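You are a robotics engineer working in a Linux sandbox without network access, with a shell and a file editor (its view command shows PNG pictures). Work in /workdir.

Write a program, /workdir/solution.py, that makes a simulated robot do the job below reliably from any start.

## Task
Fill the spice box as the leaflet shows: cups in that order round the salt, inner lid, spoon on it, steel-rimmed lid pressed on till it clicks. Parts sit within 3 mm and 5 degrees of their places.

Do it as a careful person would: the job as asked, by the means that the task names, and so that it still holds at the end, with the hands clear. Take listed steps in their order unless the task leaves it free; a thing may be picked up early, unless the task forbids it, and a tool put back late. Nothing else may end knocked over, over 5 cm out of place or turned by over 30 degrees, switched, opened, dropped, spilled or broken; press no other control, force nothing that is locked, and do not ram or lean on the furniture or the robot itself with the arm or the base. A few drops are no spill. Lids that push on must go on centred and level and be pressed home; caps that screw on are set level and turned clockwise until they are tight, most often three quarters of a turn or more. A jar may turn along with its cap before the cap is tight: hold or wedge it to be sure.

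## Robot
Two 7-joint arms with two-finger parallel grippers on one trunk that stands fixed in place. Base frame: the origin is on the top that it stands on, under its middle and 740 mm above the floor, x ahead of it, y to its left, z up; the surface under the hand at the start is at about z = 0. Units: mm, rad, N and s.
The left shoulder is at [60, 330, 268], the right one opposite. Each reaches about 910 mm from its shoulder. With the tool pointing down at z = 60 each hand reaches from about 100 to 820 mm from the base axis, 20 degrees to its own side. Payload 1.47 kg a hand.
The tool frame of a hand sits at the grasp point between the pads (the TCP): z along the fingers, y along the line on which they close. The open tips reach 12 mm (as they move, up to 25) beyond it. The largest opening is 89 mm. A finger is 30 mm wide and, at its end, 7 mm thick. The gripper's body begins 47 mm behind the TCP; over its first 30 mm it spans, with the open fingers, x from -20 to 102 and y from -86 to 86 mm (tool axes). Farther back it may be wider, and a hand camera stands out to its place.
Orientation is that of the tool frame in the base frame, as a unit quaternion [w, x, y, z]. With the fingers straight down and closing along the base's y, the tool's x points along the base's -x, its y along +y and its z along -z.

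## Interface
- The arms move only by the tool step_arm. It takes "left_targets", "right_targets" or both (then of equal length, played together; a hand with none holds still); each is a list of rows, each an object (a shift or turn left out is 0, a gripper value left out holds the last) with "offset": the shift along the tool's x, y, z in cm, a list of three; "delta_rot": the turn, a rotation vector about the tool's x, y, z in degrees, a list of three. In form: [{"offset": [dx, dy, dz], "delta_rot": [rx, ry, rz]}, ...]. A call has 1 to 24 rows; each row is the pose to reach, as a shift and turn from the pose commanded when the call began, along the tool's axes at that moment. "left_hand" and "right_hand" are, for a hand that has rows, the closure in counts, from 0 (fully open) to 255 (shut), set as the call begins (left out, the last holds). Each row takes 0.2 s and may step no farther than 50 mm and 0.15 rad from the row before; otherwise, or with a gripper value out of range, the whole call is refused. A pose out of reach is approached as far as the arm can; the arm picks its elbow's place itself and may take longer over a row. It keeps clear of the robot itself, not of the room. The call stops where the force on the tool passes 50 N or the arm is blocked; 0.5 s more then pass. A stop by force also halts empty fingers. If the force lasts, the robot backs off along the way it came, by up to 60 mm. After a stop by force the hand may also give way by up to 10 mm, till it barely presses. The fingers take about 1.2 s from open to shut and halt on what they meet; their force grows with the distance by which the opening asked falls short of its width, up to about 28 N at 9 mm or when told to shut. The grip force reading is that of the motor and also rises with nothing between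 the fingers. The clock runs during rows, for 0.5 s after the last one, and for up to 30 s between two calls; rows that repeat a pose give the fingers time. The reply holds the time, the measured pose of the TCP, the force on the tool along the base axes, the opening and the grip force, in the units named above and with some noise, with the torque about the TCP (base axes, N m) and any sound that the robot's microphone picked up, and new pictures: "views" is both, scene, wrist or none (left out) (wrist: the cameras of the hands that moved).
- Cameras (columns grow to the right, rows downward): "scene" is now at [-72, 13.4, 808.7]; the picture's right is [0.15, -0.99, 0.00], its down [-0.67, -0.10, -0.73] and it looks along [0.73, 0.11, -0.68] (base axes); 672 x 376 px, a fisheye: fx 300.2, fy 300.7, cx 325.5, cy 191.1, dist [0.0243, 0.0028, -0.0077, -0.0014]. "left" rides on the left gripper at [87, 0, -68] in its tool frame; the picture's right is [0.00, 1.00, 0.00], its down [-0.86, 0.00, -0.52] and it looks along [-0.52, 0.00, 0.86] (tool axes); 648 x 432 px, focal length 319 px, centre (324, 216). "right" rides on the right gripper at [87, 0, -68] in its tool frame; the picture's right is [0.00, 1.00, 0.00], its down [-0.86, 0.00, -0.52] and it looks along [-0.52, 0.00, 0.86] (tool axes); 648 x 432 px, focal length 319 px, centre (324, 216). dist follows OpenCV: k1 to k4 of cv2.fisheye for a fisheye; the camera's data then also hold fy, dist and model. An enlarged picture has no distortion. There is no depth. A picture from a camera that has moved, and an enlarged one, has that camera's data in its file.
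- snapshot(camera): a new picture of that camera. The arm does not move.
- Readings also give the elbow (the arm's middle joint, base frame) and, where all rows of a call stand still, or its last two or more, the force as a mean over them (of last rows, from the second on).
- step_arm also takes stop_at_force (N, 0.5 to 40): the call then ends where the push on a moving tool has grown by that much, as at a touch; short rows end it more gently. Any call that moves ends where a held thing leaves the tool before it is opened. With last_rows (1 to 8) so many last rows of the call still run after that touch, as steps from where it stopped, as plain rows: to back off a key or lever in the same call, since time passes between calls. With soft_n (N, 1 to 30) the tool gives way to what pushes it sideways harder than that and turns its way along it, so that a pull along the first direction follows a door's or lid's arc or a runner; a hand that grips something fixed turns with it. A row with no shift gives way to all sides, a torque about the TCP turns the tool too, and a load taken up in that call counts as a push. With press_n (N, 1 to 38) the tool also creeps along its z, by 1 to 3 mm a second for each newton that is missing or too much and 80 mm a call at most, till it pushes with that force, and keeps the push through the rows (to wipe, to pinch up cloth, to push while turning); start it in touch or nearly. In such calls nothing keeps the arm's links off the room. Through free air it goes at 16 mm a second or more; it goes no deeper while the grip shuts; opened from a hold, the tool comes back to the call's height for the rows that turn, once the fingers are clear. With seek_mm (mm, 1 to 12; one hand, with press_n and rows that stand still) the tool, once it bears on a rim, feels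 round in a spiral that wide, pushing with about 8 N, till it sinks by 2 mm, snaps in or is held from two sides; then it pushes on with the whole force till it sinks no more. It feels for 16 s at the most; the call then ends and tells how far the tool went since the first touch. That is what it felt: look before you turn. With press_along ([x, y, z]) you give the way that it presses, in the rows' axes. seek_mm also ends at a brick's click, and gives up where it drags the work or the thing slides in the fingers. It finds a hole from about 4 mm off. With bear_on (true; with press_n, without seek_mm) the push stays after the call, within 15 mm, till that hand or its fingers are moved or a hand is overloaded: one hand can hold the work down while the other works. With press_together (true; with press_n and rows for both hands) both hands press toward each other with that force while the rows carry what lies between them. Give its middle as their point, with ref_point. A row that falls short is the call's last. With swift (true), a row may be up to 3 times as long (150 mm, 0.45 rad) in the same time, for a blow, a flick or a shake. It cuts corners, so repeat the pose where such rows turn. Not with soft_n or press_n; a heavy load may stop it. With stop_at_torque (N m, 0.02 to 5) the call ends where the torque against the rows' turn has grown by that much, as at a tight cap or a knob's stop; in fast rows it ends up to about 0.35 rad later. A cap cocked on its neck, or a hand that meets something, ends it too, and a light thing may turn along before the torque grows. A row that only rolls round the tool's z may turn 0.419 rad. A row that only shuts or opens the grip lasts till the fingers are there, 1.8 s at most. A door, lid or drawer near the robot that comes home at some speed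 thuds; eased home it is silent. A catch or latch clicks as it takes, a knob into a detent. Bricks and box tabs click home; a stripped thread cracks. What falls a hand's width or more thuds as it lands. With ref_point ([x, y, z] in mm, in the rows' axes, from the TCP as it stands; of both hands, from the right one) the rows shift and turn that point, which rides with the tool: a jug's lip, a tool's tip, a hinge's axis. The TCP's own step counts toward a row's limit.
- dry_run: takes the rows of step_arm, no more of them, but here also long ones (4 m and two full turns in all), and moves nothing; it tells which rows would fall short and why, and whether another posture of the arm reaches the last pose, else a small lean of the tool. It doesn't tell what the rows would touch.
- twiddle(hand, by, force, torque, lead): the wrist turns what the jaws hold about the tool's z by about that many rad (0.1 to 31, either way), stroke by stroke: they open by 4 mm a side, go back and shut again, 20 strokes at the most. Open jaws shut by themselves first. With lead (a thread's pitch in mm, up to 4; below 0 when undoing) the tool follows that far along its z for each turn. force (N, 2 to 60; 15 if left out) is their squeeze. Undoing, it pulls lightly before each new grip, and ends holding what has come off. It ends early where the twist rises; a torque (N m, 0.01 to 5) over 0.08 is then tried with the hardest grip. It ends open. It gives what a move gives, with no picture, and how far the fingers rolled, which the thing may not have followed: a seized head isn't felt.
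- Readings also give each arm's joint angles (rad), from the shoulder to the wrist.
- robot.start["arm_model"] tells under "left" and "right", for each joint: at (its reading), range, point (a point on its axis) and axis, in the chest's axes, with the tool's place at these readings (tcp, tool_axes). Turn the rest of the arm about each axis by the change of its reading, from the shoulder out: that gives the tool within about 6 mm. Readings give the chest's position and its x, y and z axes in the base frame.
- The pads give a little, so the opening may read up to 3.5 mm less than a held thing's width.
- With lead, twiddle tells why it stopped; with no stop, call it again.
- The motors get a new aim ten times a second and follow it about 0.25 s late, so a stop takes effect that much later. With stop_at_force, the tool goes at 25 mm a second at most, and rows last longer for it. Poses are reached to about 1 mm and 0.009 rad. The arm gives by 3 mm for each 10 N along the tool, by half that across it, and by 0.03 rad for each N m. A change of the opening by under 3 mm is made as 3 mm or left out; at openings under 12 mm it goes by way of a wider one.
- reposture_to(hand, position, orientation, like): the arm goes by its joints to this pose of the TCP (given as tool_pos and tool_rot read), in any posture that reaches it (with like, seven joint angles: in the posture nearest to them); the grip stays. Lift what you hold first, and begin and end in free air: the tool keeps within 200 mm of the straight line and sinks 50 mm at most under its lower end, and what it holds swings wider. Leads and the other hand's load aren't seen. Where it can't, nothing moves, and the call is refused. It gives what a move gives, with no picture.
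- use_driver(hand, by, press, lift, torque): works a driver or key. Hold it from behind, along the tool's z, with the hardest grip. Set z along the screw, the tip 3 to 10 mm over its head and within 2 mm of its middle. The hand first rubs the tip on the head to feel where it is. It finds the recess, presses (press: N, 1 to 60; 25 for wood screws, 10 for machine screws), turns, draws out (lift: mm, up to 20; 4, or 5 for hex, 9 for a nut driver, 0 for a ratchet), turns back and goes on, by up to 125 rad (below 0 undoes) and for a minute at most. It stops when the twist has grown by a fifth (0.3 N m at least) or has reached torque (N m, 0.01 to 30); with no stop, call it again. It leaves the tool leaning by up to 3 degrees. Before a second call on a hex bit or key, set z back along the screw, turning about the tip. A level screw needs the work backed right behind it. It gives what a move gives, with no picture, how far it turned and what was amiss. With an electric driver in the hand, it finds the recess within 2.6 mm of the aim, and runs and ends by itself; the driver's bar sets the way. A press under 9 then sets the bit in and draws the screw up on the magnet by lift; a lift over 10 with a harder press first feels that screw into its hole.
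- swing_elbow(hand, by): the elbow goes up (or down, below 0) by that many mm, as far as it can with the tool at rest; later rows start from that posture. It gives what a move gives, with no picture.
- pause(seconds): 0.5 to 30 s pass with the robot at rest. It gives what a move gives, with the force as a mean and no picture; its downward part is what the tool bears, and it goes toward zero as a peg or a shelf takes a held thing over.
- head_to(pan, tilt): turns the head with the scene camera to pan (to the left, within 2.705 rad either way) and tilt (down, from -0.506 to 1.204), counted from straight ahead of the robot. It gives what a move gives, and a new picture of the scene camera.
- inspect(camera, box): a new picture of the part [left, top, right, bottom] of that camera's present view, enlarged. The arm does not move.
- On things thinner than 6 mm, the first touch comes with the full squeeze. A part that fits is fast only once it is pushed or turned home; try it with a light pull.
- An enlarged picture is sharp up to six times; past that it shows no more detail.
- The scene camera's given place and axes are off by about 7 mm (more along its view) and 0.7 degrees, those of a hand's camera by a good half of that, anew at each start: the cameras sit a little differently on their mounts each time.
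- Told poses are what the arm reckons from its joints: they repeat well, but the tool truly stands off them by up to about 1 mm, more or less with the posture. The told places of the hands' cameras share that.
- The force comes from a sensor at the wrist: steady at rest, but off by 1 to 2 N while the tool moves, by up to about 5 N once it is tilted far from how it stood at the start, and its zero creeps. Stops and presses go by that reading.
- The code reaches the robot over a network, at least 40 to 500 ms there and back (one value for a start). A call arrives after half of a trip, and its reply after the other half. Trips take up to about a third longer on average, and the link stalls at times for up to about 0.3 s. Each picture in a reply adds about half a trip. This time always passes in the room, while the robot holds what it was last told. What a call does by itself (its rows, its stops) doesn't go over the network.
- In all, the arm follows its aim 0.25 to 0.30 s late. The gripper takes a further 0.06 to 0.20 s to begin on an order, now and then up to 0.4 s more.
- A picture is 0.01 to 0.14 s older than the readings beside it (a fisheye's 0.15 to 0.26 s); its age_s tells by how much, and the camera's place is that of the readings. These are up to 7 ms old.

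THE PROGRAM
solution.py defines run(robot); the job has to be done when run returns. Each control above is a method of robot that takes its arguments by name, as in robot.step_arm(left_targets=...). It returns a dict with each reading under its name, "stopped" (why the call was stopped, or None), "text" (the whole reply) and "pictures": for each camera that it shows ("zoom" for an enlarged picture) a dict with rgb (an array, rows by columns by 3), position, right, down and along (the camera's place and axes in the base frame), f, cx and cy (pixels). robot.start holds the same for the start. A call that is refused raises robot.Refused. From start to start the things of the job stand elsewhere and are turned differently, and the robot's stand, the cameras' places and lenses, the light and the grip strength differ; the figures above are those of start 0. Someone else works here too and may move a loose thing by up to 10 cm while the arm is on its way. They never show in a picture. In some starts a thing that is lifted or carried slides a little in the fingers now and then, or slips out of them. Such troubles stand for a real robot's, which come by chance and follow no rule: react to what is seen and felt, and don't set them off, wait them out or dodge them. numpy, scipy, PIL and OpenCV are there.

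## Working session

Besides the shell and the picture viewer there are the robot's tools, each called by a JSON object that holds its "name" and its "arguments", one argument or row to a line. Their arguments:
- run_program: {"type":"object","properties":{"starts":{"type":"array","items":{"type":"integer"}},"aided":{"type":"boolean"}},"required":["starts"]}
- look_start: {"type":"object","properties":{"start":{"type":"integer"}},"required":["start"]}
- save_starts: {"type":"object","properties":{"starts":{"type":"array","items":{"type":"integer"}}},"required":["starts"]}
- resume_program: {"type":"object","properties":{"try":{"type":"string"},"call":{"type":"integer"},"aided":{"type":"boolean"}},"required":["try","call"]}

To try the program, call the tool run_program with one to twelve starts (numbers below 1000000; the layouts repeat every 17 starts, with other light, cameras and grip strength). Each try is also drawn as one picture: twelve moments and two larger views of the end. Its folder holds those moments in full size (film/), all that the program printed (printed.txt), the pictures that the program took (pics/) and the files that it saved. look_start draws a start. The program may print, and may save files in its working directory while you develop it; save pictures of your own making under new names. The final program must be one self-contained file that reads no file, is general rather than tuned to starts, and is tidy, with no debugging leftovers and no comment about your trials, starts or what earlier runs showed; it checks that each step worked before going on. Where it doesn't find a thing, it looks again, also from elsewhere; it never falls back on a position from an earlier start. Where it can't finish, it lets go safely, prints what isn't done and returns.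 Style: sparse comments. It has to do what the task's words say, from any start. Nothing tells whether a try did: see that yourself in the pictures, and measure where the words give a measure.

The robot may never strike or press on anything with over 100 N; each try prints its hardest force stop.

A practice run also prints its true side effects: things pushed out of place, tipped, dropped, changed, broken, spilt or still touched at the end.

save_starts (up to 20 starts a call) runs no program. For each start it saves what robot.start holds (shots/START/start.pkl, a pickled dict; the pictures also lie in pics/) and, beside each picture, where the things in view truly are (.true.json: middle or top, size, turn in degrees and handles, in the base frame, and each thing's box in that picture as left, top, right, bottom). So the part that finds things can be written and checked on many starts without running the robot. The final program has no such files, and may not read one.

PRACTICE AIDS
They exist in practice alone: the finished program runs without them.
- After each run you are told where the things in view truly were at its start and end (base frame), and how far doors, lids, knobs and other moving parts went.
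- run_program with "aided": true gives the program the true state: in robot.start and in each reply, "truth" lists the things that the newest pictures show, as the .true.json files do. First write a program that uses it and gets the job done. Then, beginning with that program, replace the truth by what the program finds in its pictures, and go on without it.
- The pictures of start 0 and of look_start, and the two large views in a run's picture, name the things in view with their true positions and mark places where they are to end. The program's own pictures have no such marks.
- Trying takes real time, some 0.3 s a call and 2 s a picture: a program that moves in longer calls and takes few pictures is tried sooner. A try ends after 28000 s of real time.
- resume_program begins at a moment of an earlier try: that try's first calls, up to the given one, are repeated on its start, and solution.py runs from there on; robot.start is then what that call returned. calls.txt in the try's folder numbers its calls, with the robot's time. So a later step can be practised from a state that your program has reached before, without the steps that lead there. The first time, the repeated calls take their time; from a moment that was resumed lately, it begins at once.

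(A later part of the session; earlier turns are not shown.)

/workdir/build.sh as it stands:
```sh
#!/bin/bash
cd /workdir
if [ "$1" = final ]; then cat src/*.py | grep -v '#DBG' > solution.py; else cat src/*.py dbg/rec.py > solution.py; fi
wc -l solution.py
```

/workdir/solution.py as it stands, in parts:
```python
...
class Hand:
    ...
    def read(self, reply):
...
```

{"name": "run_program", "arguments": {
  "starts": [301,302,303,304,305,306,307,308,309,310,311,312],
  "aided": true
}}

```text
start 301: the program ran to its end; ended at 564 s after 351 calls; force stops 0; side effects: none; picture: runs/030_start301/film.png
truly, at the start (base frame, mm): round spice box middle [340.0, -50.0, 37.0], turned -90.0 degrees; turmeric cup middle [246.0, -307.0, 29.0], turned 113.0 degrees; mustard seed cup middle [246.0, 325.0, 29.0], turned 68.0 degrees; chilli powder cup middle [179.0, 15.0, 22.0], turned 180.0 degrees; urad dal cup middle [173.0, -278.0, 17.0], turned 63.0 degrees; cumin seed cup middle [487.0, 42.0, 29.0], turned 6.0 degrees; red lentil cup middle [160.0, 74.0, 17.0], turned -81.0 degrees; cardamom cup middle [492.0, -59.0, 29.0], turned 84.0 degrees; salt cup middle [153.0, 193.0, 17.0], turned 88.0 degrees; flat inner lid middle [420.0, 195.0, 22.0], turned -90.0 degrees; brass spice spoon middle [308.0, -428.0, 26.0], turned -90.0 degrees; deep window lid middle [462.0, -393.0, 36.0], turned 11.0 degrees; spice box leaflet middle [645.0, 150.0, 133.0], turned -90.0 degrees; blue work board middle [370.0, -50.0, 10.0], turned -90.0 degrees
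truly, at the end (base frame, mm): round spice box middle [340.0, -50.0, 37.0], turned -90.0 degrees; turmeric cup middle [407.0, -49.0, 33.0], turned 113.0 degrees; mustard seed cup middle [388.0, -2.0, 33.0], turned 117.0 degrees; chilli powder cup middle [340.0, 18.0, 33.0], turned -154.0 degrees; urad dal cup middle [292.0, -3.0, 33.0], turned -161.0 degrees; cumin seed cup middle [274.0, -50.0, 33.0], turned -25.0 degrees; red lentil cup middle [293.0, -98.0, 33.0], turned -103.0 degrees; cardamom cup middle [340.0, -116.0, 33.0], turned 163.0 degrees; coriander seed cup middle [387.0, -97.0, 33.0], turned -23.0 degrees; salt cup middle [341.0, -50.0, 33.0], turned 88.0 degrees; flat inner lid middle [340.0, -51.0, 60.0], turned -130.0 degrees; brass spice spoon middle [291.0, -49.0, 59.0], turned -90.0 degrees; deep window lid middle [340.0, -50.0, 76.0], turned 63.0 degrees

start 302: the program ran to its end; ended at 586 s after 354 calls; force stops 0; side effects: none; picture: runs/030_start302/film.png
truly, at the start (base frame, mm): round spice box middle [340.0, -50.0, 37.0], turned -90.0 degrees; turmeric cup middle [207.0, -241.0, 29.0], turned -62.0 degrees; mustard seed cup middle [180.0, 20.0, 22.0], turned 163.0 degrees; chilli powder cup middle [171.0, 179.0, 17.0], turned -46.0 degrees; urad dal cup middle [170.0, -329.0, 17.0], turned 114.0 degrees; cumin seed cup middle [500.0, 0.0, 29.0], turned -90.0 degrees; red lentil cup middle [277.0, 181.0, 29.0], turned 145.0 degrees; cardamom cup middle [532.0, -157.0, 29.0], turned 159.0 degrees; coriander seed cup middle [168.0, -118.0, 17.0], turned -171.0 degrees; salt cup middle [221.0, 372.0, 29.0], turned 87.0 degrees; flat inner lid middle [420.0, 195.0, 22.0], turned -90.0 degrees;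 brass spice spoon middle [308.0, -428.0, 26.0], turned -90.0 degrees; deep window lid middle [495.0, -348.0, 36.0], turned 174.0 degrees; spice box leaflet middle [645.0, 150.0, 133.0], turned -90.0 degrees; blue work board middle [370.0, -50.0, 10.0], turned -90.0 degrees
truly, at the end (base frame, mm): round spice box middle [340.0, -50.0, 37.0], turned -90.0 degrees; turmeric cup middle [407.0, -51.0, 33.0], turned -92.0 degrees; mustard seed cup middle [388.0, -3.0, 33.0], turned 158.0 degrees; chilli powder cup middle [340.0, 17.0, 33.0], turned 92.0 degrees; urad dal cup middle [293.0, -2.0, 33.0], turned -155.0 degrees; cumin seed cup middle [273.0, -50.0, 33.0], turned -71.0 degrees; red lentil cup middle [293.0, -97.0, 33.0], turned 154.0 degrees; cardamom cup middle [340.0, -116.0, 33.0], turned 170.0 degrees; coriander seed cup middle [387.0, -98.0, 33.0], turned -144.0 degrees; salt cup middle [340.0, -50.0, 33.0], turned 12.0 degrees; flat inner lid middle [340.0, -52.0, 60.0], turned -130.0 degrees; brass spice spoon middle [291.0, -49.0, 59.0], turned -91.0 degrees; deep window lid middle [340.0, -50.0, 76.0], turned -135.0 degrees

start 303: the program ran to its end; ended at 485 s after 327 calls; force stops 0; side effects: none; picture: runs/030_start303/film.png
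truly, at the start (base frame, mm): round spice box middle [340.0, -150.0, 37.0], turned -90.0 degrees; turmeric cup middle [151.0, -144.0, 17.0], turned 97.0 degrees; mustard seed cup middle [176.0, 229.0, 17.0], turned 82.0 degrees; chilli powder cup middle [168.0, 135.0, 17.0], turned 101.0 degrees; cumin seed cup middle [500.0, -100.0, 29.0], turned -90.0 degrees; red lentil cup middle [153.0, 42.0, 17.0], turned 28.0 degrees; cardamom cup middle [523.0, -219.0, 29.0], turned 116.0 degrees; salt cup middle [275.0, 82.0, 29.0], turned -73.0 degrees; flat inner lid middle [420.0, 95.0, 22.0], turned -90.0 degrees; brass spice spoon middle [308.0, -528.0, 26.0], turned -90.0 degrees; deep window lid middle [502.0, -440.0, 36.0], turned -166.0 degrees; spice box leaflet middle [650.0, 67.0, 133.0], turned -90.0 degrees; blue work board middle [370.0, -150.0, 10.0], turned -90.0 degrees
truly, at the end (base frame, mm): round spice box middle [340.0, -150.0, 37.0], turned -90.0 degrees; turmeric cup middle [406.0, -150.0, 33.0], turned 36.0 degrees; mustard seed cup middle [388.0, -103.0, 33.0], turned 43.0 degrees; chilli powder cup middle [340.0, -82.0, 33.0], turned 122.0 degrees; urad dal cup middle [292.0, -103.0, 33.0], turned 176.0 degrees; cumin seed cup middle [274.0, -149.0, 33.0], turned -117.0 degrees; red lentil cup middle [292.0, -198.0, 33.0], turned 9.0 degrees; cardamom cup middle [340.0, -217.0, 33.0], turned 124.0 degrees; coriander seed cup middle [387.0, -197.0, 33.0], turned 129.0 degrees; salt cup middle [341.0, -151.0, 33.0], turned -88.0 degrees; flat inner lid middle [340.0, -149.0, 60.0], turned -120.0 degrees; brass spice spoon middle [289.0, -150.0, 59.0], turned -89.0 degrees; deep window lid middle [340.0, -150.0, 76.0], turned -126.0 degrees

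start 304: the program ran to its end; ended at 695 s after 402 calls; force stops 0; side effects: none; picture: runs/030_start304/film.png
truly, at the start (base frame, mm): round spice box middle [340.0, 50.0, 37.0], turned -90.0 degrees; turmeric cup middle [173.0, -248.0, 17.0], turned 176.0 degrees; mustard seed cup middle [156.0, 248.0, 17.0], turned -20.0 degrees; chilli powder cup middle [181.0, 3.0, 17.0], turned 169.0 degrees; urad dal cup middle [147.0, -81.0, 17.0], turned -93.0 degrees; cumin seed cup middle [494.0, 132.0, 29.0], turned 119.0 degrees; red lentil cup middle [147.0, 106.0, 17.0], turned -19.0 degrees; cardamom cup middle [559.0, -38.0, 22.0], turned 94.0 degrees; coriander seed cup middle [186.0, -362.0, 23.0], turned -78.0 degrees; salt cup middle [316.0, 450.0, 29.0], turned -69.0 degrees; flat inner lid middle [420.0, 295.0, 22.0], turned -90.0 degrees; brass spice spoon middle [308.0, -328.0, 26.0], turned -90.0 degrees; deep window lid middle [506.0, -223.0, 36.0], turned 52.0 degrees; blue work board middle [370.0, 50.0, 10.0], turned -90.0 degrees; spice box leaflet middle [647.0, 247.0, 133.0], turned -89.0 degrees
truly, at the end (base frame, mm): round spice box middle [340.0, 50.0, 37.0], turned -90.0 degrees; turmeric cup middle [408.0, 50.0, 33.0], turned -171.0 degrees; mustard seed cup middle [387.0, 98.0, 33.0], turned 24.0 degrees; chilli powder cup middle [340.0, 116.0, 33.0], turned -146.0 degrees; urad dal cup middle [293.0, 98.0, 33.0], turned -79.0 degrees; cumin seed cup middle [273.0, 50.0, 33.0], turned 88.0 degrees; red lentil cup middle [293.0, 3.0, 33.0], turned 7.0 degrees; cardamom cup middle [340.0, -17.0, 33.0], turned 84.0 degrees; coriander seed cup middle [388.0, 3.0, 33.0], turned -111.0 degrees; salt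 cup middle [340.0, 49.0, 33.0], turned -144.0 degrees; flat inner lid middle [341.0, 49.0, 60.0], turned -130.0 degrees; brass spice spoon middle [290.0, 50.0, 59.0], turned -90.0 degrees; deep window lid middle [340.0, 50.0, 76.0], turned 92.0 degrees

start 305: the program ran to its end; ended at 621 s after 428 calls; force stops 0; side effects: none; picture: runs/030_start305/film.png
truly, at the start (base frame, mm): round spice box middle [340.0, -50.0, 37.0], turned -90.0 degrees; turmeric cup middle [247.0, -411.0, 29.0], turned -100.0 degrees; mustard seed cup middle [162.0, 376.0, 20.0], turned 80.0 degrees; chilli powder cup middle [166.0, -205.0, 17.0], turned 21.0 degrees; cumin seed cup middle [500.0, 0.0, 29.0], turned -90.0 degrees; red lentil cup middle [299.0, 398.0, 22.0], turned -15.0 degrees; cardamom cup middle [509.0, -134.0, 29.0], turned 93.0 degrees; coriander seed cup middle [213.0, -301.0, 29.0], turned 64.0 degrees; salt cup middle [165.0, 207.0, 17.0], turned -169.0 degrees; flat inner lid middle [420.0, 195.0, 22.0], turned -90.0 degrees; brass spice spoon middle [308.0, -428.0, 26.0], turned -90.0 degrees; deep window lid middle [482.0, -354.0, 36.0], turned 127.0 degrees; spice box leaflet middle [645.0, 150.0, 133.0], turned -90.0 degrees; blue work board middle [370.0, -50.0, 10.0], turned -90.0 degrees
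truly, at the end (base frame, mm): round spice box middle [340.0, -50.0, 37.0], turned -90.0 degrees; turmeric cup middle [408.0, -50.0, 33.0], turned -85.0 degrees; mustard seed cup middle [387.0, -2.0, 33.0], turned 135.0 degrees; chilli powder cup middle [339.0, 18.0, 33.0], turned -68.0 degrees; urad dal cup middle [293.0, -2.0, 33.0], turned 35.0 degrees; cumin seed cup middle [273.0, -50.0, 33.0], turned -71.0 degrees; red lentil cup middle [293.0, -98.0, 33.0], turned -133.0 degrees; cardamom cup middle [340.0, -117.0, 33.0], turned 108.0 degrees; coriander seed cup middle [388.0, -98.0, 33.0], turned 135.0 degrees; salt cup middle [341.0, -50.0, 33.0], turned 177.0 degrees; flat inner lid middle [340.0, -50.0, 60.0], turned -130.0 degrees; brass spice spoon middle [290.0, -51.0, 59.0], turned -90.0 degrees; deep window lid middle [340.0, -50.0, 76.0], turned 178.0 degrees

start 306: the program ran to its end; ended at 564 s after 349 calls; force stops 0; side effects: none; picture: runs/030_start306/film.png
truly, at the start (base frame, mm): round spice box middle [340.0, -50.0, 37.0], turned -90.0 degrees; turmeric cup middle [215.0, -207.0, 29.0], turned 27.0 degrees; mustard seed cup middle [156.0, -17.0, 17.0], turned -114.0 degrees; chilli powder cup middle [184.0, 297.0, 23.0], turned -129.0 degrees; urad dal cup middle [179.0, -331.0, 17.0], turned 117.0 degrees; cumin seed cup middle [500.0, 0.0, 29.0], turned -90.0 degrees; red lentil cup middle [237.0, 146.0, 29.0], turned 2.0 degrees; cardamom cup middle [495.0, -65.0, 29.0], turned -103.0 degrees; coriander seed cup middle [286.0, -295.0, 29.0], turned 171.0 degrees; salt cup middle [301.0, 358.0, 29.0], turned 158.0 degrees; flat inner lid middle [420.0, 195.0, 22.0], turned -90.0 degrees; brass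 spice spoon middle [308.0, -428.0, 26.0], turned -90.0 degrees; deep window lid middle [485.0, -332.0, 36.0], turned 22.0 degrees; blue work board middle [370.0, -50.0, 10.0], turned -90.0 degrees; spice box leaflet middle [646.0, 161.0, 133.0], turned -90.0 degrees
truly, at the end (base frame, mm): round spice box middle [340.0, -50.0, 37.0], turned -90.0 degrees; turmeric cup middle [407.0, -50.0, 33.0], turned 1.0 degrees; mustard seed cup middle [388.0, -2.0, 33.0], turned -140.0 degrees; chilli powder cup middle [340.0, 16.0, 33.0], turned -89.0 degrees; urad dal cup middle [292.0, -3.0, 33.0], turned -92.0 degrees; cumin seed cup middle [272.0, -50.0, 33.0], turned -71.0 degrees; red lentil cup middle [294.0, -97.0, 33.0], turned -14.0 degrees; cardamom cup middle [341.0, -117.0, 33.0], turned -149.0 degrees; coriander seed cup middle [387.0, -97.0, 33.0], turned 129.0 degrees; salt cup middle [340.0, -50.0, 33.0], turned 97.0 degrees; flat inner lid middle [339.0, -51.0, 60.0], turned -130.0 degrees; brass spice spoon middle [290.0, -51.0, 59.0], turned -90.0 degrees; deep window lid middle [340.0, -50.0, 76.0], turned 62.0 degrees

start 307: the program ran to its end; ended at 620 s after 342 calls; force stops 0; side effects: none; picture: runs/030_start307/film.png
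truly, at the start (base frame, mm): round spice box middle [340.0, -150.0, 37.0], turned -90.0 degrees; turmeric cup middle [217.0, -576.0, 29.0], turned -70.0 degrees; mustard seed cup middle [215.0, 215.0, 29.0], turned 87.0 degrees; chilli powder cup middle [254.0, 79.0, 29.0], turned -96.0 degrees; cumin seed cup middle [484.0, -52.0, 29.0], turned 168.0 degrees; red lentil cup middle [172.0, 15.0, 17.0], turned -103.0 degrees; cardamom cup middle [509.0, -192.0, 29.0], turned 73.0 degrees; coriander seed cup middle [152.0, -238.0, 17.0], turned -83.0 degrees; salt cup middle [233.0, 294.0, 25.0], turned 171.0 degrees; flat inner lid middle [420.0, 95.0, 22.0], turned -90.0 degrees; brass spice spoon middle [308.0, -528.0, 26.0], turned -90.0 degrees; deep window lid middle [480.0, -381.0, 36.0], turned 90.0 degrees; blue work board middle [370.0, -150.0, 10.0], turned -90.0 degrees; spice box leaflet middle [645.0, 50.0, 133.0], turned -90.0 degrees
truly, at the end (base frame, mm): round spice box middle [340.0, -150.0, 37.0], turned -90.0 degrees; turmeric cup middle [408.0, -150.0, 33.0], turned 19.0 degrees; mustard seed cup middle [388.0, -102.0, 33.0], turned 159.0 degrees; chilli powder cup middle [340.0, -82.0, 33.0], turned -93.0 degrees; urad dal cup middle [293.0, -102.0, 33.0], turned 154.0 degrees; cumin seed cup middle [274.0, -150.0, 33.0], turned 141.0 degrees; red lentil cup middle [293.0, -198.0, 33.0], turned -99.0 degrees; cardamom cup middle [341.0, -217.0, 33.0], turned 148.0 degrees; coriander seed cup middle [387.0, -197.0, 33.0], turned 157.0 degrees; salt cup middle [340.0, -151.0, 33.0], turned 65.0 degrees; flat inner lid middle [341.0, -150.0, 60.0], turned -120.0 degrees; brass spice spoon middle [289.0, -150.0, 59.0], turned -90.0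 degrees; deep window lid middle [340.0, -150.0, 76.0], turned 120.0 degrees

start 308: the program ran to its end; ended at 626 s after 378 calls; force stops 0; side effects: none; picture: runs/030_start308/film.png
truly, at the start (base frame, mm): round spice box middle [340.0, -50.0, 37.0], turned -90.0 degrees; turmeric cup middle [174.0, -294.0, 17.0], turned 2.0 degrees; mustard seed cup middle [174.0, 172.0, 17.0], turned 60.0 degrees; chilli powder cup middle [181.0, 40.0, 22.0], turned 101.0 degrees; cumin seed cup middle [489.0, 14.0, 29.0], turned 14.0 degrees; red lentil cup middle [272.0, 277.0, 29.0], turned 138.0 degrees; cardamom cup middle [559.0, -146.0, 22.0], turned -172.0 degrees; coriander seed cup middle [185.0, -102.0, 23.0], turned 37.0 degrees; salt cup middle [217.0, 378.0, 29.0], turned -173.0 degrees; flat inner lid middle [420.0, 195.0, 22.0], turned -90.0 degrees; brass spice spoon middle [308.0, -428.0, 26.0], turned -90.0 degrees; deep window lid middle [425.0, -295.0, 36.0], turned -90.0 degrees; blue work board middle [370.0, -50.0, 10.0], turned -90.0 degrees; spice box leaflet middle [645.0, 150.0, 133.0], turned -90.0 degrees
truly, at the end (base frame, mm): round spice box middle [340.0, -50.0, 37.0], turned -90.0 degrees; turmeric cup middle [406.0, -50.0, 33.0], turned 70.0 degrees; mustard seed cup middle [388.0, -2.0, 33.0], turned 156.0 degrees; chilli powder cup middle [339.0, 18.0, 33.0], turned 149.0 degrees; urad dal cup middle [292.0, -2.0, 33.0], turned -81.0 degrees; cumin seed cup middle [273.0, -50.0, 33.0], turned -15.0 degrees; red lentil cup middle [293.0, -97.0, 33.0], turned 14.0 degrees; cardamom cup middle [340.0, -117.0, 33.0], turned -127.0 degrees; coriander seed cup middle [387.0, -96.0, 33.0], turned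 175.0 degrees; salt cup middle [340.0, -49.0, 33.0], turned 97.0 degrees; flat inner lid middle [340.0, -50.0, 60.0], turned -159.0 degrees; brass spice spoon middle [289.0, -49.0, 59.0], turned -90.0 degrees; deep window lid middle [340.0, -50.0, 76.0], turned -50.0 degrees

start 309: the program ran to its end; ended at 524 s after 343 calls; force stops 0; side effects: none; picture: runs/030_start309/film.png
truly, at the start (base frame, mm): round spice box middle [340.0, -100.0, 37.0], turned -90.0 degrees; turmeric cup middle [207.0, -265.0, 29.0], turned 123.0 degrees; mustard seed cup middle [254.0, 164.0, 29.0], turned 151.0 degrees; chilli powder cup middle [181.0, 49.0, 22.0], turned -77.0 degrees; cumin seed cup middle [500.0, -50.0, 29.0], turned -90.0 degrees; red lentil cup middle [256.0, 294.0, 29.0], turned 72.0 degrees; cardamom cup middle [500.0, -150.0, 29.0], turned -90.0 degrees; coriander seed cup middle [159.0, -99.0, 17.0], turned -79.0 degrees; salt cup middle [167.0, 148.0, 17.0], turned 5.0 degrees; flat inner lid middle [432.0, 202.0, 22.0], turned 93.0 degrees; brass spice spoon middle [308.0, -478.0, 26.0], turned -90.0 degrees; deep window lid middle [505.0, -379.0, 36.0], turned -47.0 degrees; spice box leaflet middle [645.0, 100.0, 133.0], turned -90.0 degrees; blue work board middle [370.0, -100.0, 10.0], turned -90.0 degrees
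truly, at the end (base frame, mm): round spice box middle [340.0, -100.0, 37.0], turned -90.0 degrees; turmeric cup middle [406.0, -100.0, 33.0], turned -136.0 degrees; mustard seed cup middle [388.0, -51.0, 33.0], turned 115.0 degrees; chilli powder cup middle [341.0, -32.0, 33.0], turned -4.0 degrees; urad dal cup middle [293.0, -51.0, 33.0], turned 66.0 degrees; cumin seed cup middle [273.0, -100.0, 33.0], turned -71.0 degrees; red lentil cup middle [292.0, -148.0, 33.0], turned -50.0 degrees; cardamom cup middle [341.0, -167.0, 33.0], turned 151.0 degrees; coriander seed cup middle [388.0, -148.0, 33.0], turned -85.0 degrees; salt cup middle [341.0, -100.0, 33.0], turned 5.0 degrees; flat inner lid middle [341.0, -100.0, 60.0], turned 53.0 degrees; brass spice spoon middle [289.0, -99.0, 59.0], turned -90.0 degrees; deep window lid middle [340.0, -100.0, 76.0], turned -7.0 degrees

start 310: the program ran to its end; ended at 452 s after 321 calls; force stops 0; side effects: none; picture: runs/030_start310/film.png
truly, at the start (base frame, mm): round spice box middle [340.0, -150.0, 37.0], turned -90.0 degrees; turmeric cup middle [176.0, -184.0, 17.0], turned 45.0 degrees; mustard seed cup middle [146.0, -32.0, 17.0], turned -105.0 degrees; chilli powder cup middle [150.0, 70.0, 17.0], turned 136.0 degrees; urad dal cup middle [205.0, -569.0, 29.0], turned -128.0 degrees; cumin seed cup middle [486.0, -63.0, 29.0], turned -108.0 degrees; red lentil cup middle [244.0, 152.0, 29.0], turned -172.0 degrees; cardamom cup middle [520.0, -244.0, 29.0], turned 52.0 degrees; salt cup middle [294.0, 295.0, 24.0], turned -134.0 degrees; flat inner lid middle [420.0, 95.0, 22.0], turned -90.0 degrees; brass spice spoon middle [308.0, -528.0, 26.0], turned -90.0 degrees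; deep window lid middle [468.0, -434.0, 36.0], turned 102.0 degrees; blue work board middle [370.0, -150.0, 10.0], turned -90.0 degrees; spice box leaflet middle [645.0, 50.0, 133.0], turned -90.0 degrees
truly, at the end (base frame, mm): round spice box middle [340.0, -150.0, 37.0], turned -90.0 degrees; turmeric cup middle [408.0, -150.0, 33.0], turned 40.0 degrees; mustard seed cup middle [387.0, -103.0, 33.0], turned -74.0 degrees; chilli powder cup middle [340.0, -84.0, 33.0], turned 95.0 degrees; urad dal cup middle [293.0, -102.0, 33.0], turned 7.0 degrees; cumin seed cup middle [273.0, -150.0, 33.0], turned -146.0 degrees; red lentil cup middle [292.0, -198.0, 33.0], turned 153.0 degrees; cardamom cup middle [339.0, -217.0, 33.0], turned 64.0 degrees; coriander seed cup middle [388.0, -198.0, 33.0], turned 85.0 degrees; salt cup middle [340.0, -151.0, 33.0], turned 138.0 degrees; flat inner lid middle [340.0, -149.0, 60.0], turned -122.0 degrees; brass spice spoon middle [290.0, -151.0, 59.0], turned -90.0 degrees; deep window lid middle [340.0, -150.0, 76.0], turned 142.0 degrees

start 311: the program ran to its end; ended at 530 s after 387 calls; force stops 0; side effects: none; picture: runs/030_start311/film.png
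truly, at the start (base frame, mm): round spice box middle [340.0, -150.0, 37.0], turned -90.0 degrees; mustard seed cup middle [234.0, 64.0, 29.0], turned 79.0 degrees; chilli powder cup middle [172.0, 228.0, 17.0], turned 131.0 degrees; cumin seed cup middle [498.0, -85.0, 29.0], turned 84.0 degrees; red lentil cup middle [160.0, 6.0, 17.0], turned 73.0 degrees; cardamom cup middle [500.0, -200.0, 29.0], turned -90.0 degrees; coriander seed cup middle [207.0, -337.0, 29.0], turned -170.0 degrees; salt cup middle [154.0, 115.0, 17.0], turned -14.0 degrees; flat inner lid middle [420.0, 95.0, 22.0], turned -90.0 degrees; brass spice spoon middle [308.0, -528.0, 26.0], turned -90.0 degrees; deep window lid middle [495.0, -399.0, 36.0], turned -15.0 degrees; spice box leaflet middle [645.0, 50.0, 133.0], turned -90.0 degrees; blue work board middle [370.0, -150.0, 10.0], turned -90.0 degrees
truly, at the end (base frame, mm): round spice box middle [340.0, -150.0, 37.0], turned -90.0 degrees; turmeric cup middle [407.0, -149.0, 33.0], turned 115.0 degrees; mustard seed cup middle [387.0, -102.0, 33.0], turned 82.0 degrees; chilli powder cup middle [341.0, -83.0, 33.0], turned 119.0 degrees; urad dal cup middle [292.0, -103.0, 33.0], turned 62.0 degrees; cumin seed cup middle [273.0, -150.0, 33.0], turned 53.0 degrees; red lentil cup middle [293.0, -197.0, 33.0], turned 76.0 degrees; cardamom cup middle [340.0, -216.0, 33.0], turned -132.0 degrees; coriander seed cup middle [388.0, -198.0, 33.0], turned -83.0 degrees; salt cup middle [341.0, -149.0, 33.0], turned 0.0 degrees; flat inner lid middle [341.0, -149.0, 60.0], turned -120.0 degrees; brass spice spoon middle [289.0, -150.0, 59.0], turned -90.0 degrees; deep window lid middle [340.0, -150.0, 76.0], turned 25.0 degrees

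start 312: the program ran to its end; ended at 553 s after 388 calls; force stops 0; side effects: none; picture: runs/030_start312/film.png
truly, at the start (base frame, mm): round spice box middle [352.0, -67.0, 37.0], turned 178.0 degrees; turmeric cup middle [170.0, -33.0, 17.0], turned -96.0 degrees; mustard seed cup middle [176.0, 137.0, 17.0], turned 31.0 degrees; chilli powder cup middle [147.0, 260.0, 17.0], turned -15.0 degrees; urad dal cup middle [153.0, -204.0, 17.0], turned -93.0 degrees; cumin seed cup middle [500.0, 0.0, 29.0], turned -90.0 degrees; red lentil cup middle [242.0, 78.0, 29.0], turned -3.0 degrees; cardamom cup middle [503.0, -175.0, 29.0], turned -174.0 degrees; coriander seed cup middle [212.0, -304.0, 29.0], turned -173.0 degrees; salt cup middle [318.0, 368.0, 29.0], turned 34.0 degrees; flat inner lid middle [420.0, 195.0, 22.0], turned -90.0 degrees; brass spice spoon middle [308.0, -428.0, 26.0], turned -90.0 degrees; deep window lid middle [486.0, -364.0, 36.0], turned 28.0 degrees; spice box leaflet middle [645.0, 150.0, 133.0], turned -90.0 degrees; blue work board middle [370.0, -50.0, 10.0], turned -90.0 degrees
truly, at the end (base frame, mm): round spice box middle [352.0, -67.0, 37.0], turned 178.0 degrees; turmeric cup middle [419.0, -68.0, 33.0], turned -128.0 degrees; mustard seed cup middle [401.0, -20.0, 33.0], turned 112.0 degrees; chilli powder cup middle [354.0, 1.0, 33.0], turned -25.0 degrees; urad dal cup middle [306.0, -17.0, 33.0], turned -17.0 degrees; cumin seed cup middle [284.0, -64.0, 33.0], turned -74.0 degrees; red lentil cup middle [303.0, -114.0, 33.0], turned -24.0 degrees; cardamom cup middle [349.0, -135.0, 33.0], turned -163.0 degrees; coriander seed cup middle [398.0, -116.0, 33.0], turned -103.0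 degrees; salt cup middle [353.0, -67.0, 33.0], turned -41.0 degrees; flat inner lid middle [352.0, -67.0, 60.0], turned -128.0 degrees; brass spice spoon middle [302.0, -66.0, 59.0], turned -92.0 degrees; deep window lid middle [352.0, -67.0, 76.0], turned 67.0 degrees
```

```bash
cd /workdir && grep -H "Trying\|Stopped\|STOP\|Traceback" runs/030*/printed.txt | grep -v "held thing" | head -40; ./build.sh final && wc solution.py && grep -n "DBG\|print" solution.py && python3 -c "import ast;ast.parse(open('solution.py').read());print('ok')"; python3 -m pyflakes solution.py 2>&1 | head
```

```text
runs/030_start301/printed.txt:Trying again: the spoon slipped out of the fingers
runs/030_start305/printed.txt:Trying again: there was no way to take the spoon
runs/030_start305/printed.txt:Trying again: there was no way to take the spoon
runs/030_start308/printed.txt:Trying again: the fingers missed the turmeric
runs/030_start308/printed.txt:Trying again: the inner lid slipped out of the fingers
runs/030_start309/printed.txt:Trying again: the fingers missed the cardamom
runs/030_start312/printed.txt:Trying again: the fingers missed the cumin seed
runs/030_start312/printed.txt:Trying again: there was no way to take the spoon
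runs/030_start312/printed.txt:Trying again: there was no way to take the spoon
1699 solution.py
 1699 10509 83610 solution.py
1651:                print('Trying again:', trouble)
1696:        print(f'Stopped, because {trouble}. Not done:', ', '.join(name for name in job.steps() if name not in done))
ok
python3.13: No module named pyflakes
```

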